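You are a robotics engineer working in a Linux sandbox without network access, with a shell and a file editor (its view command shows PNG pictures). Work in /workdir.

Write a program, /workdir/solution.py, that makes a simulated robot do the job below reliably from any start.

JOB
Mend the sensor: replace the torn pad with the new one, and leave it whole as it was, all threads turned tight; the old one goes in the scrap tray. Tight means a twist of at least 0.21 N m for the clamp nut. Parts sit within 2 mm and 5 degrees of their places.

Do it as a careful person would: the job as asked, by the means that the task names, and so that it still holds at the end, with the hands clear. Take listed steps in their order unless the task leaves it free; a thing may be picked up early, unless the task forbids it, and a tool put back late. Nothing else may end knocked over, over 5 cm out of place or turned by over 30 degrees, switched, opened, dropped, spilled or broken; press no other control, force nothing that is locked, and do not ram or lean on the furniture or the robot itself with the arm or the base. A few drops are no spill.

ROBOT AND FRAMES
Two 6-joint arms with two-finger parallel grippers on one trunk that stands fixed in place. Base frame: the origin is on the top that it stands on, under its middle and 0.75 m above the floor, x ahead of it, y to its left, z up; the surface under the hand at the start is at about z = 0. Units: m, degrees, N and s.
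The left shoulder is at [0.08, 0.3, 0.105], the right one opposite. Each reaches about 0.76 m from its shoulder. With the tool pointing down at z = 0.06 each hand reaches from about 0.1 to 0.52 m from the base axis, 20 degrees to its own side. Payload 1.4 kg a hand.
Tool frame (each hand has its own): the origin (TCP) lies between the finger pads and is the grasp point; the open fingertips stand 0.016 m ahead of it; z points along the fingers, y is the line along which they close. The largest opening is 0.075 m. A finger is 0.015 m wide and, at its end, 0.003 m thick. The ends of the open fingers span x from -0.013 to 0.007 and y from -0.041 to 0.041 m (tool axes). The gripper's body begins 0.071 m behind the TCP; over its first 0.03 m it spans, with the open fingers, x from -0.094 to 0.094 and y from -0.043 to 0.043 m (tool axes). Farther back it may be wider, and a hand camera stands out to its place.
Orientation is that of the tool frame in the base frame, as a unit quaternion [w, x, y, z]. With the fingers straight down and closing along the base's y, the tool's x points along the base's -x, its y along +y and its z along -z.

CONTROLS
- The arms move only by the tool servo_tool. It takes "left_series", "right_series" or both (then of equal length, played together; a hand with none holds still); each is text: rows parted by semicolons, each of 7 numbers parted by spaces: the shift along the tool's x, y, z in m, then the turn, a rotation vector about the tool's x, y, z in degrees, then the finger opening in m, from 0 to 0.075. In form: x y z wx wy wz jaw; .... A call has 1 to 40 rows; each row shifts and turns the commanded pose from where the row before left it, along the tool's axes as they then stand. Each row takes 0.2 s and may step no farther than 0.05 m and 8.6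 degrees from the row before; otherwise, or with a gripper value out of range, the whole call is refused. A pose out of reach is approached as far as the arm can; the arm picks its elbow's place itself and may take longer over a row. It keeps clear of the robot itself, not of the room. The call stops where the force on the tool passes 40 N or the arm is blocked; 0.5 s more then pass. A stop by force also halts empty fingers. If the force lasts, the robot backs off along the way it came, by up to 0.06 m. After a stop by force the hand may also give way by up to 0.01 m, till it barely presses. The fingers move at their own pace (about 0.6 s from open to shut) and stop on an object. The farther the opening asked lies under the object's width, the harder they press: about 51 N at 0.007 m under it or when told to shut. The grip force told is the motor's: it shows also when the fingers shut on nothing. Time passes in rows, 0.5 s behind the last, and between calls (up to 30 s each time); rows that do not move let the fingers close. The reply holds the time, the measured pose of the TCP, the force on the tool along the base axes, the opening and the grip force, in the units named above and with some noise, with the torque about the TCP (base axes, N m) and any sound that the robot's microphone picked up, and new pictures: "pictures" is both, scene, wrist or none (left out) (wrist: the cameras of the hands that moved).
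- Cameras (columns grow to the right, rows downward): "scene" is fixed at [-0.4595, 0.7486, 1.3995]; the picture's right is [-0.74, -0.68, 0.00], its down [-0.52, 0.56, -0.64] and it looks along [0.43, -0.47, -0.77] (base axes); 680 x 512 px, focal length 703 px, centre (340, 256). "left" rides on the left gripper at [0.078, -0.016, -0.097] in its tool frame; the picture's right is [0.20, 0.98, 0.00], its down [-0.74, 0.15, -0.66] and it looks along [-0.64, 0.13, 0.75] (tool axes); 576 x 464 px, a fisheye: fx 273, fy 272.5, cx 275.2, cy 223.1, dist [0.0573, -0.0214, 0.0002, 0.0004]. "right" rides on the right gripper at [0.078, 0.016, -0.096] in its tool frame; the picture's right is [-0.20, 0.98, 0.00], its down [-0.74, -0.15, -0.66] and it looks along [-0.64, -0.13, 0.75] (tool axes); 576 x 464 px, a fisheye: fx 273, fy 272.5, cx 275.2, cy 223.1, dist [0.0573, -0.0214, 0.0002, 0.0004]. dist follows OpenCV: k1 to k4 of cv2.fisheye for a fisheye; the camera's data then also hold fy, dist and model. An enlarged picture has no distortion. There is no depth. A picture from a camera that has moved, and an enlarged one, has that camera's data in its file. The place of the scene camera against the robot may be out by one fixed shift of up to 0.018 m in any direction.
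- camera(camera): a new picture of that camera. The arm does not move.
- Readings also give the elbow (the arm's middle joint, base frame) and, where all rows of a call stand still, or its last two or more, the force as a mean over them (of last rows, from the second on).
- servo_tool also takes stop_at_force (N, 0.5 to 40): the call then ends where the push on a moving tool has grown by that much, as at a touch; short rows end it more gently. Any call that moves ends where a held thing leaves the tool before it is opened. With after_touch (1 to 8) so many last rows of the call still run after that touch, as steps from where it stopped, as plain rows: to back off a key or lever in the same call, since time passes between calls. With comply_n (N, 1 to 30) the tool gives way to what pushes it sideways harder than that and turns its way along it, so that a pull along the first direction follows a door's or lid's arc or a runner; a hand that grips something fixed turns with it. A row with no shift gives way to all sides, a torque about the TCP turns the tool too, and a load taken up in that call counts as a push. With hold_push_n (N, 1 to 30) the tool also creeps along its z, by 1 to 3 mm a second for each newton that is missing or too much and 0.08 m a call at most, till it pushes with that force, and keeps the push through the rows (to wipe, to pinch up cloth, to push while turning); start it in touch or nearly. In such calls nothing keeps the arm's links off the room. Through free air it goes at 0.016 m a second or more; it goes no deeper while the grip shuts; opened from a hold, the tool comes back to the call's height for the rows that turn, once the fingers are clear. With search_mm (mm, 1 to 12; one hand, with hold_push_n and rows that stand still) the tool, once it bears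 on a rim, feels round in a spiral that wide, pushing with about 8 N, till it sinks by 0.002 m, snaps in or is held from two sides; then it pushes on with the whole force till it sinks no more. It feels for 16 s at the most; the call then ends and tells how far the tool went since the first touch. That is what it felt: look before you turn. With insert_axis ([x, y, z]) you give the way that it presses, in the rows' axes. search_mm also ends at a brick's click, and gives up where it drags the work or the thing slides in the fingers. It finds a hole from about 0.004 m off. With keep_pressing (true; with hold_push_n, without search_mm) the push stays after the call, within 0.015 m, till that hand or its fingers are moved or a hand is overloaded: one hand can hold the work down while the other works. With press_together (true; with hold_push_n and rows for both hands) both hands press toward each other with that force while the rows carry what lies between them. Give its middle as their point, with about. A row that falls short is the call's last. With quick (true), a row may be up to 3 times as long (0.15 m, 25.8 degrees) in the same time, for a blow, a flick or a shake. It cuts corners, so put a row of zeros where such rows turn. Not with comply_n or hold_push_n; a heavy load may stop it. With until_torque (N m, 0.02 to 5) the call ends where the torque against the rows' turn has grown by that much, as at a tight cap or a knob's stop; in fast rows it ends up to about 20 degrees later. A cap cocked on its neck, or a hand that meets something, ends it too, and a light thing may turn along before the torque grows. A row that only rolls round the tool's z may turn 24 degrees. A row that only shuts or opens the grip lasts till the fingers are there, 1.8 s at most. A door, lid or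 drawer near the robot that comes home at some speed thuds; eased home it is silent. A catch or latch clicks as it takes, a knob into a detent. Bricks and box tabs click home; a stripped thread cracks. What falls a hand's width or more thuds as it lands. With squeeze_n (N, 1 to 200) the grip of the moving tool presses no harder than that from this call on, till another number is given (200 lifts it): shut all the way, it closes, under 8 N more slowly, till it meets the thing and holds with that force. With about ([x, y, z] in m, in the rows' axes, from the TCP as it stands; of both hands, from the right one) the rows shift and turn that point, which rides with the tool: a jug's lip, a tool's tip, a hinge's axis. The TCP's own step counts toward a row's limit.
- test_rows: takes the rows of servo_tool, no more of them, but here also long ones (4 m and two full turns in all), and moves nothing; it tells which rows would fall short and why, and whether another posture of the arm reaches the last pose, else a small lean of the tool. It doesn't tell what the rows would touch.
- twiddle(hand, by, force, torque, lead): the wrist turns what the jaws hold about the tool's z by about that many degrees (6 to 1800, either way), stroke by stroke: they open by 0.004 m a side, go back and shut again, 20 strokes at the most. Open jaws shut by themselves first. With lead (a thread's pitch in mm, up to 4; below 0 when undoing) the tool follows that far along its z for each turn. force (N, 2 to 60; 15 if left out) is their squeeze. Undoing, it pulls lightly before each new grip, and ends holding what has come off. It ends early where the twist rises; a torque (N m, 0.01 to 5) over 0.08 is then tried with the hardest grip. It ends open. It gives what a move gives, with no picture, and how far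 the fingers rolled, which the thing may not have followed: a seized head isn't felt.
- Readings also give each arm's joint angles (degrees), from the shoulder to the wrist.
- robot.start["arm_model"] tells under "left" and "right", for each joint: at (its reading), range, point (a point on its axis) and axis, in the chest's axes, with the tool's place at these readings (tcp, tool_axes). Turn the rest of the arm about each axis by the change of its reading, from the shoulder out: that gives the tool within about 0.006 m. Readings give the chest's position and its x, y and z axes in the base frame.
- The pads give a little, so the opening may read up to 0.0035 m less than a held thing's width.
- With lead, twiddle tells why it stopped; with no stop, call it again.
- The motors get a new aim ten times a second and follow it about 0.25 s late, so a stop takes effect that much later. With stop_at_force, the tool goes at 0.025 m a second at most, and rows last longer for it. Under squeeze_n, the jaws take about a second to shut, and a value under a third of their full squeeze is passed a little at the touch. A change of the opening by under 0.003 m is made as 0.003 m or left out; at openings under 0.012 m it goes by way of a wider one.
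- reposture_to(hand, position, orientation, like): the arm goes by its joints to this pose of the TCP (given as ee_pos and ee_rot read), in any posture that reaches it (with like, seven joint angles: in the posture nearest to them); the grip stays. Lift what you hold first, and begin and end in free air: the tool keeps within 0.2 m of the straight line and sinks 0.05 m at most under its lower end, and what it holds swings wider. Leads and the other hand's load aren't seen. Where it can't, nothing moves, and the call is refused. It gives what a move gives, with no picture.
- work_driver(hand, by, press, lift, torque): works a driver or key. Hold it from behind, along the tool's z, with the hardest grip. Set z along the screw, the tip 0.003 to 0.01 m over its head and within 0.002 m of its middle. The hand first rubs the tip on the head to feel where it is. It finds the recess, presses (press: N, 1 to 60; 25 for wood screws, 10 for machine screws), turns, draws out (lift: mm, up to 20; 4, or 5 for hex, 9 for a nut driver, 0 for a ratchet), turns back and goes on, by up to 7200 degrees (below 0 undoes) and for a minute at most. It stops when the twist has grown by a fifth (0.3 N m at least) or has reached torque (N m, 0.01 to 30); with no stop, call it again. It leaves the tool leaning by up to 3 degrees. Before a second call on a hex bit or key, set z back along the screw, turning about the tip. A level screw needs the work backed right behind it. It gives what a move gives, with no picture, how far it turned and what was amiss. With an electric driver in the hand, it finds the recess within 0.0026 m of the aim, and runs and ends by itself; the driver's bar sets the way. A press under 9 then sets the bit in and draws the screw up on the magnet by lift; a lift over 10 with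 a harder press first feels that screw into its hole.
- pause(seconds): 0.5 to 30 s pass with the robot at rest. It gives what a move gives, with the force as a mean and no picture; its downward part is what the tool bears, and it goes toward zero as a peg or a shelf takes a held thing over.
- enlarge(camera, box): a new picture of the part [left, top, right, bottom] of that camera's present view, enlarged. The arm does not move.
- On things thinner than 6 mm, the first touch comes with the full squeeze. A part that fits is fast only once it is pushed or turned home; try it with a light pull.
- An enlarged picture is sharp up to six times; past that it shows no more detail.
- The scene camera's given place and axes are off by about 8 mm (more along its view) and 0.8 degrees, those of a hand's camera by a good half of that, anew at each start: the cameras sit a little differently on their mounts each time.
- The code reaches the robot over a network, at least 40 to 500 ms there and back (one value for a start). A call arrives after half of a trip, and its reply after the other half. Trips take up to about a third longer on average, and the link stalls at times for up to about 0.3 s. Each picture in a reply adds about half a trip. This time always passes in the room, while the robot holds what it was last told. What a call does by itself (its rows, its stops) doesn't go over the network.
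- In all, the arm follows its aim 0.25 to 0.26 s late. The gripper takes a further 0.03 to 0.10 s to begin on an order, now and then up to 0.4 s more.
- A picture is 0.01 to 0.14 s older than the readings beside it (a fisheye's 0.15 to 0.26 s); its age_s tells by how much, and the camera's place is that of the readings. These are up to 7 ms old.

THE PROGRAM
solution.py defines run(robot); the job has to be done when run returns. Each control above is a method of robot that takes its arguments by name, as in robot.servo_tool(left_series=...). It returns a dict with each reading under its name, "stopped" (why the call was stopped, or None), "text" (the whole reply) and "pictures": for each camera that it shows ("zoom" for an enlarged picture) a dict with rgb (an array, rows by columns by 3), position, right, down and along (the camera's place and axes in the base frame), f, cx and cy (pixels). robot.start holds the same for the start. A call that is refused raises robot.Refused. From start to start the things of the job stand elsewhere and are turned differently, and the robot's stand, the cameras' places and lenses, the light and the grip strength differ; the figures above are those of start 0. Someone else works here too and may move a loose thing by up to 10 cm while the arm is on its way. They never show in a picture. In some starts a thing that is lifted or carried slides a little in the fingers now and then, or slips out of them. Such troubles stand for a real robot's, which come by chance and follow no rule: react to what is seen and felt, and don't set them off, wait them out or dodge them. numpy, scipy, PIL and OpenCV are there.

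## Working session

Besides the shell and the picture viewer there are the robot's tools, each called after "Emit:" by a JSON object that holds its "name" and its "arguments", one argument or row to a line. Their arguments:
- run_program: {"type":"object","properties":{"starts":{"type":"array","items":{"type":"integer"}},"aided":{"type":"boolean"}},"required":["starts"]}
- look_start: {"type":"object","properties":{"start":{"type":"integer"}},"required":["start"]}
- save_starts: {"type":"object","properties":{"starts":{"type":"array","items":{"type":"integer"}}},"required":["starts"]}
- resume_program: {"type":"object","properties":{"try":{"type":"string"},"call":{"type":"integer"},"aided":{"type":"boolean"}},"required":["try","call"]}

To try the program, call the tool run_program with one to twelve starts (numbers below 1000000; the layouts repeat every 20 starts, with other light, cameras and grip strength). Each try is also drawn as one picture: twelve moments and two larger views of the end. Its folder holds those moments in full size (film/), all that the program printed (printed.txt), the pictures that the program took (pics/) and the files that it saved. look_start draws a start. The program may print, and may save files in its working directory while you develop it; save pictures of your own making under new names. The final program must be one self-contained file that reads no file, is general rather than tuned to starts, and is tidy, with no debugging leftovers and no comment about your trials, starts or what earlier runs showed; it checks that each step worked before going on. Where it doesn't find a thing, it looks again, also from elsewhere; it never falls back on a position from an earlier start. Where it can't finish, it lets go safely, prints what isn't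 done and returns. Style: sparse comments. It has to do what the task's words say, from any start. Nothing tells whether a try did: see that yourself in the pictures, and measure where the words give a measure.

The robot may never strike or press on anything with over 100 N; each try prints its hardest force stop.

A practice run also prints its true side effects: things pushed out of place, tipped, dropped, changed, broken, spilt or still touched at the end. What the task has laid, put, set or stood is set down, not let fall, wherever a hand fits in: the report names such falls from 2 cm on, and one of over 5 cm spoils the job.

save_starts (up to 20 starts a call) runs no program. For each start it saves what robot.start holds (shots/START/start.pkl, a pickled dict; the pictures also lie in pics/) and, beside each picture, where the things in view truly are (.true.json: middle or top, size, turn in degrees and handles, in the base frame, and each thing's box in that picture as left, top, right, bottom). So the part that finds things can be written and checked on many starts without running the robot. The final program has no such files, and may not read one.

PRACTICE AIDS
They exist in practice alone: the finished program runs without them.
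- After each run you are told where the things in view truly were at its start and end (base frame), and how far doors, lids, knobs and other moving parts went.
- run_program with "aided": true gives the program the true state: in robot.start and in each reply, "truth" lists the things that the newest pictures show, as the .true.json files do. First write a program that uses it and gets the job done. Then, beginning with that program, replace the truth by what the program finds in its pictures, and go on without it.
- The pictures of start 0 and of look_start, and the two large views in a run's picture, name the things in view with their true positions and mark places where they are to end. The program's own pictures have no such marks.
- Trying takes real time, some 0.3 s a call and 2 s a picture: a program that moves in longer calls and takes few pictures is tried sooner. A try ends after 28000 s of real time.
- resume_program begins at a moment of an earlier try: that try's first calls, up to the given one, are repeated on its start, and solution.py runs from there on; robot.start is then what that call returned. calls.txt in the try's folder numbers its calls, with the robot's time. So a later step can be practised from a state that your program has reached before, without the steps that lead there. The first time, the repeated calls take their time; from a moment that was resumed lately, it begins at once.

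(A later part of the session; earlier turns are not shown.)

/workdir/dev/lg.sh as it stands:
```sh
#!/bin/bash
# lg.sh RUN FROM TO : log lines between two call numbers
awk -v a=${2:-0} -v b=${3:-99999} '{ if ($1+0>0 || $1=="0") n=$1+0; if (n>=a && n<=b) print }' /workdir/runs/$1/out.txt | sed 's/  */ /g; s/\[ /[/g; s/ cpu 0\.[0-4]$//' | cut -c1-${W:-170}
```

Emit:
{"name": "run_program", "arguments": {
  "starts": [1,10,4,8],
  "aided": true
}}

```text
start 1: the program ran to its end; ended at 1231 s after 827 calls; force stops 0; side effects: none; picture: runs/014_start1/film.png
truly, at the start (base frame, m): touch sensor middle [0.265, 0.044, 0.032], turned -73.0 degrees; pad middle [0.337, 0.244, 0.017], turned 40.0 degrees; clamp frame middle [0.265, 0.044, 0.052], turned -73.0 degrees; clamp nut middle [0.252, 0.087, 0.063], turned -73.0 degrees; clamp nut middle [0.279, 0.0, 0.063], turned -73.0 degrees; torn pad middle [0.265, 0.044, 0.052], turned -73.0 degrees; scrap top [0.369, -0.233, 0.004], turned -106.0 degrees; kitting board middle [0.373, 0.248, 0.004], turned -90.0 degrees; scrap tray middle [0.369, -0.233, 0.013], turned -106.0 degrees; small white box middle [0.531, 0.401, 0.034], turned -90.0 degrees; leaflet middle [0.565, 0.089, 0.133], turned -91.0 degrees; violet test lamp middle [0.486, -0.536, 0.042], turned 142.0 degrees; test lamp switch middle [0.467, -0.561, 0.03], turned to 7.0 degrees (shut -7.0, open 7.0); tracker power switch middle [0.495, -0.7, 0.051], turned to -7.0 degrees (shut -7.0, open 7.0); mailer box lid middle [0.79, -0.097, 0.075], turned to -0.0 degrees (shut 0.0, open 125.0)
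truly, at the end (base frame, m): touch sensor middle [0.266, 0.043, 0.032], turned -73.0 degrees; pad middle [0.266, 0.044, 0.052], turned -73.0 degrees; clamp frame middle [0.265, 0.044, 0.052], turned -73.0 degrees; clamp nut middle [0.259, 0.098, 0.066], turned 39.0 degrees; clamp nut middle [0.28, -0.001, 0.063], turned 8.0 degrees; torn pad middle [0.37, -0.235, 0.013], turned -88.0 degrees; scrap top [0.369, -0.233, 0.004], turned -106.0 degrees; grey lead middle [0.126, -0.644, 0.011]; table scale tare button middle [0.244, 0.67, 0.019], slid to -0.0 (shut 0.0, open 0.002); kitting board middle [0.374, 0.248, 0.004], turned -90.0 degrees; scrap tray middle [0.369, -0.233, 0.013], turned -106.0 degrees; test lamp switch middle [0.467, -0.561, 0.03], turned to 7.0 degrees (shut -7.0, open 7.0); grey plug middle [0.028, -0.62, 0.015], turned -90.0 degrees; violet test lamp middle [0.486, -0.536, 0.042], turned 142.0 degrees; grey plug middle [0.028, -0.668, 0.015], turned -90.0 degrees; small white box middle [0.531, 0.401, 0.034], turned -90.0 degrees
truly, parts that move: test lamp switch turns from -7 (shut) to 7 (open) degrees: 7 at the start, 7 to 7 on the way, 7 at the end; tracker power switch turns from -7 (shut) to 7 (open) degrees: -7 at the start, -7 to -7 on the way, -7 at the end; mailer box lid turns from 0 (shut) to 125 (open) degrees: -0 at the start, -0 to -0 on the way, -0 at the end; log key slides from 0 (shut) to 5 (open) mm: -0 at the start, -0 to -0 on the way, -0 at the end; table scale tare button slides from 0 (shut) to 2 (open) mm: -0 at the start, -0 to -0 on the way, -0 at the end

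start 10: the program ran to its end; ended at 1406 s after 902 calls; force stops 0; side effects: none; picture: runs/014_start10/film.png
truly, at the start (base frame, m): touch sensor middle [0.279, 0.006, 0.032], turned -32.0 degrees; pad middle [0.278, 0.362, 0.017], turned -130.0 degrees; clamp frame middle [0.279, 0.006, 0.052], turned -32.0 degrees; clamp nut middle [0.24, 0.03, 0.063], turned -32.0 degrees; clamp nut middle [0.318, -0.018, 0.063], turned -32.0 degrees; torn pad middle [0.279, 0.006, 0.052], turned -32.0 degrees; scrap top [0.346, -0.21, 0.004], turned -106.0 degrees; kitting board middle [0.294, 0.311, 0.004], turned -124.0 degrees; scrap tray middle [0.346, -0.21, 0.013], turned -106.0 degrees; small white box middle [0.481, 0.451, 0.034], turned -90.0 degrees; leaflet middle [0.519, 0.127, 0.133], turned -91.0 degrees; violet test lamp middle [0.436, -0.486, 0.042], turned 142.0 degrees; test lamp switch middle [0.417, -0.511, 0.03], turned to 7.0 degrees (shut -7.0, open 7.0); tracker power switch middle [0.445, -0.65, 0.051], turned to -7.0 degrees (shut -7.0, open 7.0); blue marker box middle [0.665, -0.57, 0.034], turned -102.0 degrees; log key middle [0.445, -0.7, 0.048], slid to -0.0 (shut 0.0, open 0.005)
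truly, at the end (base frame, m): touch sensor middle [0.28, 0.006, 0.032], turned -32.0 degrees; pad middle [0.279, 0.006, 0.052], turned 148.0 degrees; clamp frame middle [0.279, 0.006, 0.051], turned 148.0 degrees; clamp nut middle [0.24, 0.03, 0.063], turned -104.0 degrees; clamp nut middle [0.319, -0.018, 0.063], turned -122.0 degrees; torn pad middle [0.348, -0.213, 0.013], turned -89.0 degrees; scrap top [0.35, -0.213, 0.004], turned -107.0 degrees; kitting board middle [0.294, 0.311, 0.004], turned -124.0 degrees; test lamp switch middle [0.417, -0.511, 0.03], turned to 7.0 degrees (shut -7.0, open 7.0); violet test lamp middle [0.436, -0.486, 0.042], turned 142.0 degrees; grey lead middle [0.076, -0.594, 0.011]; scrap tray middle [0.35, -0.213, 0.013], turned -107.0 degrees; small white box middle [0.481, 0.451, 0.034], turned -90.0 degrees; tracker power switch middle [0.445, -0.65, 0.051], turned to -7.0 degrees (shut -7.0, open 7.0); grey plug middle [-0.022, -0.57, 0.015], turned -90.0 degrees; yellow lead middle [0.075, -0.688, 0.011]
truly, parts that move: test lamp switch turns from -7 (shut) to 7 (open) degrees: 7 at the start, 7 to 7 on the way, 7 at the end; tracker power switch turns from -7 (shut) to 7 (open) degrees: -7 at the start, -7 to -7 on the way, -7 at the end; log key slides from 0 (shut) to 5 (open) mm: -0 at the start, -0 to -0 on the way, -0 at the end; calibration key slides from 0 (shut) to 5 (open) mm: -0 at the start, -0 to -0 on the way, -0 at the end; table scale tare button slides from 0 (shut) to 2 (open) mm: -0 at the start, -0 to -0 on the way, -0 at the end; record key slides from 0 (shut) to 5 (open) mm: -0 at the start, -0 to -0 on the way, -0 at the end; mailer box lid turns from 0 (shut) to 125 (open) degrees: -0 at the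 start, -0 to -0 on the way, -0 at the end

start 4: the program ran to its end; ended at 941 s after 622 calls; force stops 0; side effects: none; picture: runs/014_start4/film.png
truly, at the start (base frame, m): touch sensor middle [0.214, 0.164, 0.032], turned -100.0 degrees; pad middle [0.311, 0.461, 0.009], turned -9.0 degrees; clamp frame middle [0.214, 0.164, 0.052], turned -100.0 degrees; clamp nut middle [0.222, 0.21, 0.063], turned -100.0 degrees; clamp nut middle [0.206, 0.119, 0.063], turned -100.0 degrees; torn pad middle [0.214, 0.164, 0.052], turned -100.0 degrees; scrap top [0.322, -0.265, 0.004], turned -83.0 degrees; kitting board middle [0.385, 0.35, 0.004], turned -107.0 degrees; scrap tray middle [0.322, -0.265, 0.013], turned -83.0 degrees; small white box middle [0.531, 0.451, 0.034], turned -90.0 degrees; violet test lamp middle [0.486, -0.486, 0.042], turned 142.0 degrees; test lamp switch middle [0.467, -0.511, 0.03], turned to 7.0 degrees (shut -7.0, open 7.0); leaflet middle [0.539, -0.023, 0.133], turned -95.0 degrees; tracker power switch middle [0.495, -0.65, 0.051], turned to -7.0 degrees (shut -7.0, open 7.0); grey lead middle [0.126, -0.594, 0.011]; log key middle [0.495, -0.7, 0.048], slid to -0.0 (shut 0.0, open 0.005)
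truly, at the end (base frame, m): touch sensor middle [0.215, 0.163, 0.032], turned -99.0 degrees; pad middle [0.215, 0.164, 0.052], turned -99.0 degrees; clamp frame middle [0.215, 0.164, 0.052], turned -99.0 degrees; clamp nut middle [0.212, 0.13, 0.069], turned -135.0 degrees; torn pad middle [0.319, -0.269, 0.013], turned -178.0 degrees; scrap top [0.323, -0.265, 0.004], turned -83.0 degrees; grey lead middle [0.126, -0.594, 0.011]; kitting board middle [0.385, 0.35, 0.004], turned -107.0 degrees; scrap tray middle [0.323, -0.265, 0.013], turned -83.0 degrees; grey plug middle [0.028, -0.57, 0.015], turned -90.0 degrees; test lamp switch middle [0.467, -0.511, 0.03], turned to 7.0 degrees (shut -7.0, open 7.0); grey plug middle [0.028, -0.618, 0.015], turned -90.0 degrees; violet test lamp middle [0.486, -0.486, 0.042], turned 142.0 degrees; yellow lead middle [0.125, -0.688, 0.011]; yellow plug middle [0.028, -0.664, 0.015], turned -90.0 degrees; table scale tare button middle [0.244, 0.72, 0.019], slid to -0.0 (shut 0.0, open 0.002)
truly, parts that move: test lamp switch turns from -7 (shut) to 7 (open) degrees: 7 at the start, 7 to 7 on the way, 7 at the end; tracker power switch turns from -7 (shut) to 7 (open) degrees: -7 at the start, -7 to -7 on the way, -7 at the end; log key slides from 0 (shut) to 5 (open) mm: -0 at the start, -0 to -0 on the way, -0 at the end; table scale tare button slides from 0 (shut) to 2 (open) mm: -0 at the start, -0 to -0 on the way, -0 at the end; calibration key slides from 0 (shut) to 5 (open) mm: -0 at the start, -0 to -0 on the way, -0 at the end

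start 8: the program ran to its end; ended at 1172 s after 703 calls; force stops 1, the hardest at 42 N; side effects: none; picture: runs/014_start8/film.png
truly, at the start (base frame, m): touch sensor middle [0.304, -0.062, 0.032], turned -71.0 degrees; pad middle [0.4, 0.158, 0.016], turned -72.0 degrees; clamp frame middle [0.304, -0.062, 0.052], turned -71.0 degrees; clamp nut middle [0.289, -0.018, 0.063], turned -71.0 degrees; clamp nut middle [0.319, -0.105, 0.063], turned -71.0 degrees; torn pad middle [0.304, -0.062, 0.052], turned -71.0 degrees; scrap top [0.351, -0.289, 0.004], turned -92.0 degrees; scrap tray middle [0.351, -0.289, 0.013], turned -92.0 degrees; kitting board middle [0.331, 0.225, 0.004], turned -84.0 degrees; small white box middle [0.531, 0.351, 0.034], turned -90.0 degrees; leaflet middle [0.546, -0.112, 0.133], turned -95.0 degrees; violet test lamp middle [0.486, -0.586, 0.042], turned 142.0 degrees; test lamp switch middle [0.467, -0.611, 0.03], turned to 7.0 degrees (shut -7.0, open 7.0); table scale tare button middle [0.244, 0.62, 0.019], slid to -0.0 (shut 0.0, open 0.002); table scale middle [0.33, 0.675, 0.009], turned -90.0 degrees; mailer box lid middle [0.79, -0.147, 0.075], turned to -0.0 degrees (shut 0.0, open 125.0)
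truly, at the end (base frame, m): touch sensor middle [0.304, -0.062, 0.032], turned -71.0 degrees; pad middle [0.304, -0.063, 0.052], turned -71.0 degrees; clamp frame middle [0.304, -0.062, 0.052], turned -72.0 degrees; clamp nut middle [0.45, 0.044, 0.014], turned 160.0 degrees; clamp nut middle [0.319, -0.106, 0.063], turned -104.0 degrees; torn pad middle [0.35, -0.29, 0.013], turned -90.0 degrees; scrap top [0.351, -0.29, 0.004], turned -92.0 degrees; table scale tare button middle [0.244, 0.62, 0.019], slid to -0.0 (shut 0.0, open 0.002); scrap tray middle [0.351, -0.29, 0.013], turned -92.0 degrees; kitting board middle [0.331, 0.225, 0.004], turned -84.0 degrees; table scale middle [0.33, 0.675, 0.009], turned -90.0 degrees; grey lead middle [0.126, -0.694, 0.011]; test lamp switch middle [0.467, -0.611, 0.03], turned to 7.0 degrees (shut -7.0, open 7.0); violet test lamp middle [0.486, -0.586, 0.042], turned 142.0 degrees; small white box middle [0.531, 0.351, 0.034], turned -90.0 degrees; grey plug middle [0.028, -0.67, 0.015], turned -90.0 degrees
truly, parts that move: test lamp switch turns from -7 (shut) to 7 (open) degrees: 7 at the start, 7 to 7 on the way, 7 at the end; table scale tare button slides from 0 (shut) to 2 (open) mm: -0 at the start, -0 to -0 on the way, -0 at the end; mailer box lid turns from 0 (shut) to 125 (open) degrees: -0 at the start, -0 to -0 on the way, -0 at the end; tracker power switch turns from -7 (shut) to 7 (open) degrees: -7 at the start, -7 to -7 on the way, -7 at the end
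```

```bash
cd /workdir; for s in 1 10 4 8; do echo "== $s"; dev/lg.sh 014_start$s | grep -v -E '^ ?[0-9]+ [0-9.]+ (stroke|grip|settle|see|feel|wiggle|hand_for|plan|release|set_down|find_|wake|inspect|park|undo|comes_off)' | cut -c1-110| awk '{printf "%s; ", $0} END {print ""}' | sed 's/clamp //g'; done
```

```text
== 1
 19 40.2 find scrap tray [0.33 -0.3 ];  22 43.8 find new pad [0.33 0.3 ];  26 49.6 remove nut-;  134 248.1 remove nut+;  233 433.8 remove frame;  236 441.0 take frame left 180 0;  273 488.9 scrap;  273 488.9 take torn pad right 0 0;  314 544.9 fit new pad;  314 544.9 insert new pad;  314 544.9 take new pad left 0 0;  360 598.7 fit frame;  360 598.7 insert frame;  360 598.7 take frame left 180 0;  415 661.5 fasten nut-;  415 661.5 start_thread nut-;  415 661.5 insert nut-;  415 661.5 take nut- left 30 0; Looking again: the nut does not go in;  462 723.3 fasten nut-;  462 723.3 start_thread nut-;  462 723.3 insert nut-;  487 750.4 do_up nut-; Looking again: the left arm was stopped: stopped in row 17 (left hand): the held thing left the tool; the comm;  563 906.3 fasten nut-;  563 906.3 do_up nut-; Looking again: the left arm was stopped: stopped in row 11 (left hand): the held thing left the tool; the comm;  580 936.8 fasten nut-;  580 936.8 do_up nut-;  615 990.9 fasten nut+;  615 990.9 start_thread nut+;  615 990.9 insert nut+;  615 990.9 take nut+ left 0 0; Looking again: the nut does not go in;  663 1046.5 fasten nut+;  663 1046.5 start_thread nut+;  663 1046.5 insert nut+; Looking again: the nut does not go in;  701 1086.3 fasten nut+;  701 1086.3 start_thread nut+;  701 1086.3 insert nut+;  732 1117.6 do_up nut+; Looking again: the fingers did not close on a nut;  748 1143.7 find nut+ [0.26 0.09]; Gave up: the nut is nowhere to be seen. Not done: tighten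 the nut, check the work.;  824 1226.6 leave;  827 1230.6 END; real 1314 s; 
== 10
 19 41.0 find scrap tray [0.33 -0.3 ];  22 44.4 find new pad [0.33 0.3 ];  26 50.3 remove nut-;  128 239.6 remove nut+;  230 431.5 remove frame;  234 442.8 take frame right 0 0; Looking again: the frame slipped out of the fingers;  255 474.3 find frame [0.27 -0.15];  259 478.4 scrap;  259 478.4 take torn pad right 0 0;  300 534.0 fit new pad;  300 534.0 insert new pad;  300 534.0 take new pad left 0 0;  346 587.0 fit frame;  346 587.0 insert frame;  346 587.0 take frame right 0 0;  406 661.2 fasten nut-;  406 661.2 start_thread nut-;  406 661.2 insert nut-;  406 661.2 take nut- left 270 0; Looking again: the nut does not go in;  458 732.1 fasten nut-;  458 732.1 start_thread nut-;  458 732.1 insert nut-;  476 747.5 do_up nut-; Looking again: the fingers did not close on a nut;  495 785.2 find nut- [0.31 -0.03];  499 791.2 fasten nut-;  499 791.2 start_thread nut-;  499 791.2 insert nut-;  499 791.2 take nut- right 90 0;  543 845.9 do_up nut-; Looking again: the right hand met something;  617 997.2 fasten nut-;  617 997.2 do_up nut-;  642 1031.5 fasten nut+;  642 1031.5 start_thread nut+;  642 1031.5 insert nut+;  642 1031.5 take nut+ left 270 0; Looking again: the nut does not go in;  694 1101.5 fasten nut+;  694 1101.5 start_thread nut+;  694 1101.5 insert nut+; Looking again: the nut does not go in;  731 1142.7 fasten nut+;  731 1142.7 start_thread nut+;  731 1142.7 insert nut+; Looking again: the nut does not go in;  771 1188.7 fasten nut+;  771 1188.7 start_thread nut+;  771 1188.7 insert nut+;  798 1216.2 do_up nut+;  891 1386.5 check; The sensor is mended.;  899 1398.7 leave;  902 1406.1 END; real 1515 s; 
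== 4
 22 47.4 find scrap tray [0.33 -0.3 ];  25 52.0 find new pad [0.33 0.3 ];  31 58.3 remove nut-;  127 242.3 remove nut+;  230 441.2 remove frame;  233 449.9 take frame left 180 0;  273 505.1 scrap;  273 505.1 take torn pad right 0 -22;  321 570.6 fit new pad;  321 570.6 insert new pad;  321 570.6 take new pad left 90 0;  363 620.8 fit frame;  363 620.8 insert frame;  363 620.8 take frame left 180 0;  417 686.2 fasten nut-;  417 686.2 start_thread nut-;  417 686.2 insert nut-;  417 686.2 take nut- left 0 0;  455 736.2 do_up nut-; Looking again: a nut did not catch its thread;  475 769.9 fasten nut-;  475 769.9 start_thread nut-;  475 769.9 insert nut-; Looking again: the nut could not be made out in the fingers;  499 800.3 fasten nut-;  499 800.3 start_thread nut-;  499 800.3 insert nut-;  499 800.3 take nut- left 60 0;  530 840.5 do_up nut-; Looking again: the fingers did not close on a nut;  545 865.0 find nut- [0.22 0.12]; Gave up: the nut is nowhere to be seen. Not done: tighten the nut, tighten the nut, check th;  619 935.4 leave;  622 940.5 END; real 967 s; 
== 8
 19 41.8 find scrap tray [0.33 -0.3 ];  22 45.1 find new pad [0.33 0.3 ];  27 51.5 remove nut-;  126 247.2 remove nut+;  227 450.7 remove frame;  230 458.5 take frame right 0 0;  269 517.4 scrap;  269 517.4 take torn pad right 0 0;  310 576.4 fit new pad;  310 576.4 insert new pad;  310 576.4 take new pad left 0 -8;  348 626.2 fit frame;  348 626.2 insert frame;  348 626.2 take frame right 0 0;  411 711.5 fasten nut-;  411 711.5 start_thread nut-;  411 711.5 insert nut-;  411 711.5 take nut- right 30 0;  447 758.6 do_up nut-;  534 935.8 fasten nut+;  534 935.8 start_thread nut+;  534 935.8 insert nut+;  534 935.8 take nut+ left 0 0;  575 997.0 do_up nut+; Looking again: the right arm was stopped: stopped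 in row 7 (right hand): the force on the tool passed its limi;  591 1034.8 fasten nut+;  591 1034.8 do_up nut+; Looking again: the fingers did not close on a nut;  609 1071.1 find nut+ [0.29 -0.02]; Gave up: the nut is nowhere to be seen. Not done: tighten the nut, check the work.;  700 1167.9 leave;  703 1171.7 END; real 1168 s; 
```

```bash
cd /workdir; W=190 dev/lg.sh 014_start1 415 620 | sed 's/clamp //g'
```

```text
 415 661.5 see l frame 8 q 0.94 n 252 innov [0.9 0.2 0.1 0.1 -0.3 -0.2] [274.0 47.5 47.6 y105.1 t0.3]
 415 661.5 inspect left frame -> True 
 415 661.5 fasten nut-
 415 661.5 start_thread nut-
 415 661.5 insert nut-
 415 661.5 plan nut- (..) -> (left,30,0) 
 415 661.5 take nut- left 30 0
 419 674.1 see l nut- 8 q 0.93 n 90 innov [2.3 -2.3 0.6 0.2 0.2 -0. ] [259.1 215.6 -3.6 y30.2 t1.2]
 421 676.1 see l nut- 8 q 0.99 n 96 innov [-0.3 -0.3 0.1 -0.2 -0.2 -0. ] [259.1 215.2 -3.5 y30.2 t1.0]
 424 680.1 settle [259.2 214.9 16.5 y-119.8 t1.0] 0.0008 -> at [259.3 215.1 16.3 y59.9 t1.2] lag [0.4 -1.3 -1.2 -0.6 -0.3 0.8] w 44.5 F [0.2 0.9 1.6] M [0.1 0. -0.01]
 425 681.3 grip 24.0 at [259.0 215.5 15.9 y60.1 t1.2] lag [0.7 -1.6 -0.8 -0.6 -0.4 0.6] w 27.0 F [-0.3 0.3 1.1] M [0.07 0.01 0.02]
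 429 687.9 see l nut- 4 q 0.95 n 71 innov [0.3 0.6 0.1 -0.2 0.2 0. ] [285.0 2.9 82.8 y14.5 t0.2]
 430 687.9 see l sensor 6 q 0.82 n 391 innov [-2.6 0.8 -1.5 -0.3 -0.5 0. ] [274.5 44.5 -1.5 y105.3 t0.6] cpu 0.6
 432 690.4 see l nut- 4 q 1.00 n 73 innov [0.3 -0.1 0.5 0.1 0. 0. ] [284.3 1.1 74.4 y14.5 t0.7]
 433 690.4 see l sensor 6 q 0.81 n 377 innov [0.1 -0.2 -0.3 -0.2 -0.1 0. ] [274.8 47.0 -0.3 y105.3 t0.2] cpu 0.6
 435 692.8 see l nut- 4 q 0.98 n 72 innov [0.3 -0.4 -0.1 -0. -0. 0. ] [284.4 2.3 67.6 y14.7 t0.4]
 436 692.8 see l sensor 6 q 0.82 n 378 innov [-0. -0.1 0. 0. -0. 0. ] [274.6 46.7 0.0 y105.3 t0.0] cpu 0.6
 442 699.8 settle [287.2 2.5 84.7 y-134.5 t0.8] 0.00035 -> at [287.0 2.6 84.0 y45.6 t0.9] lag [1.1 0.1 2. 0.3 -0.6 0.6] w 26.9 F [3.3 -1.7 0.6] M [0.01 0.05 -0.03]
 444 701.8 feel -1 0.011 0.0015 -> True at [286.5 3.1 82.9 y45.6 t0.8] lag [1.6 -0.4 0.1 0.5 -0.5 0.6] w 26.9 F [4. -3. 6.2] M [0.07 -0.01 -0.02]
 445 701.8 see l nut- 4 q 0.98 n 71 innov [-0.1 -0.2 -0.1 0.1 -0.2 -0. ] [285.9 2.7 64.0 y15.4 t0.4]
 446 701.8 see l sensor 6 q 0.82 n 375 innov [0.3 0.1 -0.3 -0. -0. 0. ] [274.4 47.0 -0.3 y105.3 t0.0] cpu 0.6
 448 707.8 wiggle 0.0015 1.5 -> at [286.1 0.9 83.2 y45.0 t0.7] lag [1. 1.9 0. 0.4 -0.2 0.9] w 26.9 F [3.1 -2.5 4.4] M [0.05 -0.05 -0.04]
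 449 708.8 feel -1 0.011 0.0015 -> True at [285.9 0.7 83.1 y45.2 t0.7] lag [1.2 2.1 -1.4 0.4 -0.2 0.8] w 26.9 F [3.8 -3. 6.9] M [0.06 -0.02 -0.06]
 450 708.8 see l nut- 4 q 0.98 n 70 innov [0.8 -0.1 0.3 0.2 -0.1 0. ] [286.2 0.4 64.8 y14.9 t0.4]
 451 708.8 see l sensor 6 q 0.79 n 359 innov [0.2 -0.8 0.4 -0. -0.1 0.1] [275.2 47.1 0.4 y105.3 t0.1] cpu 0.5
 453 714.7 wiggle 0.0022 2.2 -> at [285.2 0.2 82.4 y44.3 t0.7] lag [0.3 0.7 -0.5 0.5 0.1 1.2] w 26.9 F [-0.6 -0.1 5.1] M [0.03 -0.09 -0.03]
 454 715.7 feel -1 0.011 0.0015 -> True at [285.0 -0.3 82.4 y44.4 t0.7] lag [0.5 1.2 -1.9 0.4 0. 1. ] w 26.9 F [-0.8 2.6 6.2] M [0.03 -0.07 -0.03]
 455 715.7 see l nut- 4 q 0.97 n 70 innov [0.2 0. 0. 0.1 -0.2 -0. ] [284.8 -0.6 63.7 y14.2 t0.7]
 456 715.7 see l sensor 6 q 0.78 n 356 innov [-0. 0.4 -0.6 0.1 -0. 0.1] [274.0 46.5 -0.6 y105.4 t0.1] cpu 0.5
 458 721.4 wiggle 0.003 3 -> at [284.0 -1.9 83.4 y44.0 t0.8] lag [1.3 2.1 -1.5 0.5 -0. 0.9] w 26.9 F [-1.5 2.5 2.2] M [-0.02 -0.05 0. ]
 460 723.3 feel -1 0.011 0.0015 -> True at [284.1 -1.5 82.7 y44.1 t0.8] lag [1.2 1.7 -3.8 0.5 -0. 0.7] w 26.9 F [2.9 -1.9 10.7] M [0.11 -0.11 0.03]
 461 723.3 see l nut- 4 q 0.90 n 67 innov [0.6 0. 0.2 0.1 -0.2 -0. ] [284.3 -1.7 64.2 y13.9 t0.9]
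 462 723.3 see l sensor 6 q 0.79 n 349 innov [0.1 -0.2 -0.1 -0. -0.1 -0. ] [274.7 46.9 -0.1 y105.3 t0.1] cpu 0.6
Looking again: the nut does not go in
 462 723.3 fasten nut-
 462 723.3 start_thread nut-
 462 723.3 insert nut-
 464 726.2 see l nut- 4 q 0.93 n 67 innov [0.3 0.2 0.2 0. -0. 0. ] [286.1 0.9 79.7 y14.3 t0.4]
 465 726.2 see l sensor 6 q 0.75 n 371 innov [1. -0.5 1.8 0.6 1.2 -0.2] [274.6 46.4 1.9 y105.1 t1.3] cpu 0.6
 467 728.6 see l nut- 4 q 0.93 n 67 innov [0.2 -0.2 0.2 0. -0. 0. ] [286.9 3.5 69.2 y15.1 t0.7]
 468 728.6 see l sensor 6 q 0.81 n 377 innov [-1.1 0.3 -0.4 -0.4 -0.6 0.2] [274.7 46.1 -0.4 y105.5 t0.7] cpu 0.6
 470 730.9 see l nut- 4 q 0.96 n 69 innov [0.2 -0.2 0.2 0.1 -0. 0. ] [286.2 2.9 68.2 y14.5 t0.3]
 471 730.9 see l sensor 6 q 0.79 n 370 innov [-0.6 1. -0.7 -0.2 -0.3 -0.2] [273.8 46.1 -0.7 y105.1 t0.4]
 477 737.8 settle [287.2 2.5 84.6 y-134.1 t1.0] 0.00035 -> at [289.0 1.9 85.8 y46.1 t1.1] lag [-1.2 1. 0.4 0.2 0.2 0.2] w 26.9 F [-3.2 3.2 -3.2] M [-0.01 -0.05 0.01]
 482 742.7 feel -1 0.011 0.0015 -> True at [287.9 4.1 79.7 y46.1 t1.4] lag [-0.2 -1.1 -0.9 -0.2 0.1 0.2] w 27.0 F [2.3 -1. 6.6] M [0.01 -0.11 0.02]
 483 742.7 see l nut- 4 q 0.97 n 70 innov [1.1 0.5 -0.7 -0.2 0.6 0. ] [288.2 4.7 60.4 y15.4 t0.2]
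 484 742.7 see l sensor 6 q 0.79 n 362 innov [0.2 -0.4 -0.4 0.1 -0.1 0.1] [274.8 47.0 -0.4 y105.3 t0.1] cpu 0.6
 486 749.4 stroke left nut- -110 -> eng 0.58 at [288.3 3.2 79.9 y-161.7 t0.5] lag [-1.6 -0.9 -0.9 -0.3 0.4 -1. ] w 27.0 F [0. -1.3 2.9] M [-0.35 -0.24 0.03]
 487 750.4 do_up nut-
 487 750.4 hand_for nut- -> left 
 489 752.6 see l sensor 6 q 0.96 n 429 innov [1.2 -2.5 2.3 0.1 1.5 0.1] [276.9 47.1 2.4 y105.3 t1.5]
 493 760.0 see l sensor 6 q 0.88 n 390 innov [1.3 1.2 -1.5 0.1 -0.7 -0. ] [272.6 48.3 -1.5 y105.3 t0.7]
 497 767.2 see l sensor 6 q 0.79 n 412 innov [-1.8 -0.1 -0.7 0.2 -0.2 0.2] [274.9 45.0 -0.7 y105.5 t0.2] cpu 0.7
 499 770.6 see l sensor 6 q 0.80 n 385 innov [-0.1 0.6 -0.5 0.1 -0.2 -0. ] [273.8 46.5 -0.5 y105.3 t0.2] cpu 0.7
 501 773.7 settle [286.6 2.3 80.9 y-122.8 t0.0] 0.0012 2 -> at [286.7 1.4 80.7 y57.3 t0.3] lag [1.6 0.2 -1.5 0. -0.2 0.9] w 46.1 F [-1.5 1.7 1.1] M [0.08 0.03 -0.02]
 502 774.9 grip 25.0 at [286.1 1.9 81.0 y57.4 t0.3] lag [2.2 -0.4 -1.8 0.1 -0.2 0.8] w 26.7 F [2. -3.1 5.1] M [0.06 -0.11 -0.04]
 503 779.6 stroke left nut- -110 -> eng 1.19 at [288.5 2.3 80.4 y-161.8 t0.7] lag [-1.9 -0.1 -1.8 0.1 0.7 -1. ] w 26.7 F [1.1 -3.1 5.3] M [-0.23 -0.03 0.06]
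 506 782.5 feel 1 0.007 -> True at [287.2 1.8 81.6 y-162.6 t0.2] lag [-0.6 0.4 3. 0. 0.2 -0.2] w 26.7 F [-2.2 7.1 -8.4] M [-0.04 -0.17 0.06]
 507 783.5 comes_off left nut- -> False 
 509 789.2 stroke left nut- 110 -> eng 1.19 at [284.9 3.1 78.7 y56.1 t0.8] lag [1.7 -0.8 1.6 -0.6 -0.4 1.1] w 45.6 F [3.4 -3.5 0. ] M [0.04 0. -0.06]
 510 789.2 see l sensor 6 q 0.81 n 380 innov [-0.6 1.7 1. -0.2 0.1 1. ] [273.2 45.5 0.9 y106.3 t0.2] cpu 0.6
 511 791.2 settle [286.6 2.3 80.3 y-122.8 t0.0] 0.0012 2 -> at [286.9 1.5 79.8 y57.2 t0.4] lag [1.4 0.1 1.9 -0.3 -0.1 1. ] w 45.6 F [4.1 -3.5 0.8] M [0.04 -0.05 -0.03]
 512 792.1 grip 25.0 at [286.9 2.6 79.9 y57.5 t0.3] lag [1.3 -1. 1.8 -0.3 -0.3 0.7] w 27.0 F [2.1 -2.6 0.9] M [0.11 0.04 -0.06]
 513 796.8 stroke left nut- -110 -> eng 1.81 at [288.4 2.6 80.3 y-161.8 t0.6] lag [-1.8 -0.3 0.8 -0.2 0.6 -0.9] w 27.0 F [2.9 -3.7 0.4] M [-0.16 -0.14 0.04]
 515 802.4 stroke left nut- 110 -> eng 1.81 at [285.1 2.6 78.0 y56.2 t0.5] lag [1.6 -0.3 1.7 -0.4 -0.3 1.1] w 46.1 F [4.5 -3.8 0.8] M [0.02 0.05 -0.04]
 516 802.4 see l sensor 6 q 0.73 n 307 innov [-1.1 -0.7 0. 0. 0.2 -0.2] [275.5 45.6 0.1 y105.1 t0.2] cpu 0.6
 517 804.4 settle [286.6 2.3 79.7 y-122.8 t0.0] 0.0012 2 -> at [286.5 2.3 79.5 y57.4 t0.1] lag [1.5 -0.2 1.7 -0.5 -0.3 0.8] w 46.1 F [1.7 -1.9 -0.6] M [0.05 0.01 -0.08]
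 518 805.5 grip 25.0 at [286.7 3.1 79.6 y57.5 t0.3] lag [1.2 -1. 1.7 -0.6 -0.5 0.8] w 27.2 F [0.7 -1.9 -1.1] M [-0.04 -0.14 -0.04]
 519 810.1 stroke left nut- -110 -> eng 2.42 at [288.4 3.1 80.3 y-161.5 t0.6] lag [-1.8 -0.8 0.3 -0.4 0.5 -1.3] w 27.2 F [0.8 -0.1 0. ] M [-0.27 -0.1 0.07]
 521 815.8 stroke left nut- 110 -> eng 2.42 at [285.7 2.6 78.1 y56.2 t0.6] lag [1. -0.3 1. -0.6 -0.2 1.1] w 46.1 F [3.9 -3.7 0.6] M [0.07 -0.04 -0.06]
 522 815.8 see l sensor 6 q 0.77 n 358 innov [0.1 -0.6 -0.2 -0. -0. 0. ] [275.1 47.0 -0.2 y105.3 t0.1] cpu 0.6
 523 817.7 settle [286.6 2.3 79.1 y-122.8 t0.0] 0.0012 2 -> at [286.6 2.2 79.1 y57.7 t0.1] lag [0.8 -0.2 1. -0.6 -0.1 0.6] w 46.1 F [3.2 -2.4 0.2] M [0.04 -0.01 -0.03]
 524 819.4 grip 25.0 at [286.0 2.9 78.7 y57.8 t0.2] lag [1.5 -1. 1.3 -0.6 -0.4 0.4] w 26.7 F [-3.2 2.1 -0.4] M [-0.03 -0.12 0. ]
 525 824.1 stroke left nut- -110 -> eng 3.03 at [287.9 2.8 79.6 y-161.7 t0.5] lag [-1.3 -0.5 -0.2 -0.4 0.3 -1. ] w 26.7 F [3. -3.2 1.1] M [-0.32 -0.07 0.09]
 527 829.7 stroke left nut- 110 -> eng 3.03 at [286.4 2.5 77.4 y56.1 t0.6] lag [0.2 -0.2 1.6 -0.5 -0.2 1.1] w 45.8 F [4.4 -3.2 -0.2] M [0.06 0.04 -0.05]
 528 829.7 see l sensor 6 q 0.77 n 362 innov [-0.5 0.2 -0.2 -0. 0.1 0.2] [274.5 46.0 -0.2 y105.5 t0.1] cpu 0.6
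 529 831.7 settle [286.6 2.3 79.0 y-122.8 t0.0] 0.0012 2 -> at [287.0 2.6 79.1 y57.6 t0.2] lag [-0.2 -0.4 1.4 -0.6 -0.2 0.6] w 45.8 F [4.2 -3.7 1.2] M [0.08 -0.01 -0.02]
 530 832.9 grip 25.0 at [284.8 3.2 78.7 y57.7 t0.3] lag [2. -1. 1.8 -0.6 -0.4 0.5] w 27.0 F [4. -4.2 2.1] M [0.1 0.15 -0.07]
 531 837.5 stroke left nut- -110 -> eng 3.65 at [287.1 3.1 78.9 y-161.8 t0.5] lag [-0.4 -0.8 1. -0.5 0.1 -0.9] w 26.7 F [2.4 -3.7 0.5] M [-0.12 -0.1 0.06]
 533 843.1 stroke left nut- 110 -> eng 3.65 at [286.3 2.6 77.5 y55.9 t0.7] lag [0.4 -0.3 1.5 -0.7 -0.2 1.3] w 45.6 F [3.5 -2.7 0.7] M [0.07 -0.03 -0.04]
 534 843.1 see l sensor 6 q 0.76 n 312 innov [0.6 0.5 -0. 0.2 -0.2 -0.2] [273.6 47.2 -0.0 y105.1 t0.2] cpu 0.6
 535 845.1 settle [286.6 2.3 79.0 y-122.8 t0.0] 0.0012 2 -> at [287.2 1.2 78.9 y57.8 t0.1] lag [-0.2 0.7 1.5 -0.5 -0.2 0.7] w 45.6 F [4.5 -3.9 0.6] M [0.09 0. -0.05]
 536 846.0 grip 25.0 at [286.2 2.6 79.2 y57.9 t0.4] lag [0.9 -0.6 1.2 -0.2 -0.2 0.6] w 27.2 F [3.8 -4.8 2.3] M [0.19 0.14 -0.04]
 537 850.7 stroke left nut- -110 -> eng 4.26 at [288.2 2.8 79.0 y-161.4 t0.8] lag [-1.5 -0.5 0.8 -0.8 0.4 -1.3] w 27.2 F [3.2 -3.4 1.8] M [-0.32 -0.15 0.07]
 539 856.3 stroke left nut- 110 -> eng 4.26 at [286.5 2.6 77.1 y56.1 t0.7] lag [0.1 -0.4 1.9 -0.6 -0.4 1.2] w 46.1 F [3. -2.9 0.6] M [0.08 -0.03 -0.02]
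 540 856.3 see l sensor 6 q 0.76 n 349 innov [0.1 -0.3 0. -0. 0. 0.2] [274.8 46.9 0.0 y105.5 t0.0] cpu 0.6
 541 858.3 settle [286.6 2.3 79.0 y-122.8 t0.0] 0.0012 2 -> at [286.8 1.5 78.5 y57.6 t0.2] lag [-0.1 0.5 2.2 -0.6 -0.2 0.7] w 46.1 F [3.4 -2.8 1.2] M [0.08 0.01 0. ]
 542 859.5 grip 25.0 at [285.7 2.7 78.2 y58.0 t0.1] lag [1. -0.8 2.5 -0.5 -0.4 0.3] w 26.9 F [4. -3.9 2.4] M [0.15 0.05 -0.03]
 543 864.1 stroke left nut- -110 -> eng 4.88 at [287.7 2.6 78.6 y-161.6 t0.7] lag [-1. -0.3 1.6 -0.6 0.3 -1.1] w 26.7 F [3.6 -3.4 0.9] M [-0.21 -0.06 0.08]
 545 869.8 stroke left nut- 110 -> eng 4.88 at [286.3 4.2 77.4 y56.1 t1.0] lag [0.4 -1.9 1.6 -1. -0.1 1.1] w 45.6 F [3. -2.6 0.9] M [0.04 -0.01 -0.02]
 546 869.8 see l sensor 6 q 0.72 n 300 innov [-1.4 1.8 -0.4 0.1 0. 0. ] [273.1 44.8 -0.4 y105.3 t0.1] cpu 0.6
 548 872.9 settle [286.6 2.3 79.0 y-122.8 t0.0] 0.0012 2 -> at [288.4 0.9 79.5 y57.8 t0.5] lag [-1.6 1.4 1.8 -0.3 0.2 -0. ] w 45.6 F [-0.2 -0.2 -1.1] M [-0.02 -0.09 -0.06]
 549 873.9 grip 25.0 at [286.7 2.3 79.6 y57.8 t0.3] lag [0.1 -0.1 1.6 -0.6 -0.3 -0. ] w 27.0 F [1.7 -0.4 0.2] M [0.12 0.09 -0.01]
 550 878.6 stroke left nut- -110 -> eng 5.49 at [290.6 4.4 80.5 y-161.3 t1.3] lag [-3.9 -2.1 0.2 -0.9 1. -1.5] w 26.7 F [3.3 -0.6 -0.1] M [-0.27 -0.15 0.03]
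 552 884.4 stroke left nut- 110 -> eng 5.49 at [287.0 1.9 76.9 y56.1 t0.3] lag [-0.4 0.4 2.1 -0.3 -0.1 1.1] w 45.6 F [4. -4.2 0.9] M [0.06 0.02 -0.05]
 553 884.4 see l sensor 6 q 0.62 n 328 innov [1.2 -2. 1.6 0.2 0.9 -0.8] [276.2 47.5 1.6 y104.5 t1.0] cpu 0.6
 555 887.6 settle [286.6 2.3 79.0 y-122.8 t0.0] 0.0012 2 -> at [286.3 2.4 79.2 y57.8 t0.1] lag [0.1 0.2 1.7 -0.7 -0.2 -0.1] w 45.6 F [0.9 -1.6 0.1] M [0.09 -0.03 0.04]
 556 888.6 grip 25.0 at [286.3 2.5 79.3 y57.7 t0.3] lag [0. 0.1 1.7 -0.4 -0.2 0. ] w 27.0 F [3.4 -4.3 3.1] M [0.13 0.12 0.01]
 557 893.3 stroke left nut- -110 -> eng 6.10 at [288.0 2.4 79.8 y-161.0 t0.4] lag [-1.3 -0.1 0.5 -0.4 0.1 -1.8] w 26.6 F [2.6 -2.9 1.4] M [-0.13 -0.1 0.21]
 559 898.9 stroke left nut- 110 -> eng 6.10 at [286.2 1.2 77.0 y56.4 t0.4] lag [0.5 1. 2. -0.4 -0.2 0.8] w 45.6 F [3.9 -4.2 1.5] M [0.07 -0.02 -0.04]
 560 898.9 see l sensor 6 q 0.69 n 361 innov [0.6 -0.2 -0.2 -0.1 -0.2 0.3] [274.6 47.4 -0.2 y105.5 t0.2] cpu 0.5
 561 900.8 settle [286.6 2.3 79.0 y-122.8 t0.0] 0.0012 2 -> at [286.7 1.8 79.1 y57.3 t0.1] lag [0.4 1.4 1.7 -0.3 -0.3 0.7] w 45.6 F [4.2 -4.4 1.1] M [0.08 -0.03 -0.03]
 562 901.8 grip 25.0 at [286.4 2.1 79.4 y57.4 t0.2] lag [0.7 1.1 1.4 -0.2 -0.1 0.6] w 27.0 F [3.6 -4.4 2.5] M [0.14 0.08 -0.07]
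Looking again: the left arm was stopped: stopped in row 17 (left hand): the held thing left the tool; the commanded pose is now the measured one
 563 906.3 fasten nut-
 563 906.3 do_up nut-
 563 906.3 hand_for nut- -> left 
 567 912.0 see l sensor 6 q 0.96 n 431 innov [0.8 -1.9 0.3 -0.6 0.1 -0.7] [276.7 48.0 0.3 y104.6 t0.6]
 571 919.1 see l sensor 6 q 0.86 n 398 innov [2.7 0.7 -0.5 -0. 0.1 -0.1] [273.2 49.0 -0.5 y105.2 t0.1]
 575 926.4 see l sensor 6 q 0.72 n 337 innov [-2.9 1. -0.9 0.3 -0.9 0.2] [273.8 44.4 -0.9 y105.4 t1.0]
 577 929.5 see l sensor 6 q 0.73 n 305 innov [-0.6 0.9 -0.4 0.2 -0.4 -0.1] [273.5 46.2 -0.4 y105.1 t0.4] cpu 0.6
 578 931.4 settle [286.6 2.3 79.0 y-122.8 t0.0] 0.0012 2 -> at [286.6 1.2 78.6 y57.3 t0.3] lag [0.5 1. -0.8 0.6 -0.5 -0.2] w 46.1 F [-2.3 4.6 -1.2] M [-0.07 0.03 -0.03]
 579 933.5 grip 25.0 at [285.8 0.6 78.2 y57.2 t0.3] lag [1.3 1.6 -0.5 0.5 -0.5 -0.1] w 26.7 F [-3.7 4.3 -0.9] M [-0.21 -0.15 0. ]
Looking again: the left arm was stopped: stopped in row 11 (left hand): the held thing left the tool; the commanded pose is now the measured one
 580 936.8 fasten nut-
 580 936.8 do_up nut-
 580 936.8 hand_for nut- -> left 
 584 944.4 see l sensor 6 q 0.97 n 432 innov [0.4 -2.6 2.1 -0.5 1.2 -0.1] [277.7 46.7 2.1 y105.2 t1.3]
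 588 951.8 see l sensor 6 q 0.85 n 397 innov [2.9 0.5 -0.8 0.1 0.1 0.1] [273.2 49.1 -0.8 y105.3 t0.2]
 592 959.0 see l sensor 6 q 0.75 n 351 innov [-3.2 1.1 -0.9 0.2 -1. 0.1] [273.8 44.1 -0.9 y105.3 t1.0] cpu 0.5
 594 962.2 see l sensor 6 q 0.76 n 316 innov [0. 0.6 -0.4 0.2 -0.4 -0.1] [273.6 46.8 -0.4 y105.1 t0.4] cpu 0.6
 596 965.1 settle [286.6 2.3 79.0 y-122.8 t0.0] 0.0012 2 -> at [287.2 2.6 78.0 y57.7 t0.1] lag [-1.2 2.3 -0.3 0.6 0.3 -1.2] w 45.6 F [-4.3 3.1 -2.1] M [0. -0.04 0.02]
 597 966.1 grip 25.0 at [287.0 2.6 78.1 y57.6 t0.1] lag [-1. 2.3 -0.4 0.6 0.3 -1.2] w 26.7 F [-1. 1. -0.1] M [-0.09 -0.18 0.09]
 598 970.8 stroke left nut- -110 -> eng 6.50 at [287.1 2.1 78.4 y-159.1 t0.5] lag [-0.4 0.2 -1.3 0.4 0.2 -3.6] w 26.7 F [-1.4 0.5 -0.2] M [-0.06 -0.12 0.39]
 600 972.8 feel 1 0.007 -> True at [286.4 1.8 79.2 y-160.4 t0.5] lag [0.2 0.4 1.9 0.4 -0.3 -2.4] w 26.7 F [-3.7 6.9 -8.5] M [-0.04 -0.13 0.25]
 601 973.8 comes_off left nut- -> False 
 603 979.4 stroke left nut- 110 -> eng 6.50 at [283.8 1.9 78.6 y57.3 t0.6] lag [2.8 0.4 0.4 0.2 -0.5 -0. ] w 45.8 F [3.7 -3.7 0. ] M [0.01 0.04 -0.05]
 604 979.4 see l sensor 6 q 0.72 n 327 innov [-1. 0.4 2.1 0.1 1.2 0.6] [274.6 44.4 2.1 y105.9 t1.3] cpu 0.6
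 606 982.6 settle [286.6 2.3 79.0 y-122.8 t0.0] 0.0012 2 -> at [286.3 2.1 78.4 y57.2 t0.2] lag [2.3 1.6 0.6 0.1 -0.4 -0. ] w 45.8 F [2.7 -4.8 -0.2] M [-0.01 0.05 -0.01]
 607 983.5 grip 18.0 at [286.6 1.6 78.4 y57.4 t0.1] lag [2. 2.1 0.6 0.2 -0.3 -0.2] w 26.3 F [-0.8 0.5 0.2] M [-0.16 -0.12 0. ]
 608 984.5 stroke left nut- 102 -> eng 6.50 at [286.3 1.6 78.2 y53.6 t0.5] lag [0.3 0.7 0.8 -0.2 -0.4 -4.4] w 26.3 F [-3. 0. -0.5] M [0.11 0.05 0.6 ]
 609 985.5 stroke left nut- 98 -> eng 6.50 at [285.4 1.0 78.2 y49.8 t0.7] lag [1.2 1.2 0.7 -0.5 -0.4 -4.5] w 26.5 F [-5.9 4. 0.1] M [-0.07 -0.02 0.69]
 610 986.5 stroke left nut- 94 -> eng 6.50 at [285.5 1.3 78.2 y46.7 t0.6] lag [1.1 1. 0.7 -0.4 -0.5 -5.4] w 26.5 F [-5.4 3. 0.3] M [0.17 0.01 0.73]
 614 990.9 see l sensor 6 q 0.79 n 422 innov [2.2 -2. -0.7 0.4 -0.8 -0.4] [275.3 50.0 -0.7 y104.9 t0.8] cpu 0.6
 615 990.9 see l nut- 8 q 0.99 n 96 innov [-0.1 -0.2 -0.3 -0.4 0.4 0. ] [287.0 2.2 55.2 y105.3 t0.5]
 615 990.9 inspect left nut- -> True 
 615 990.9 fasten nut+
 615 990.9 start_thread nut+
 615 990.9 insert nut+
 615 990.9 plan nut+ (..) -> (left,0,0) 
 615 990.9 take nut+ left 0 0
 619 999.5 see l nut+ 8 q 0.93 n 90 innov [2.1 0.8 0.5 0.7 0.2 0. ] [135.2 121.2 0.2 y-30.3 t0.3]
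```

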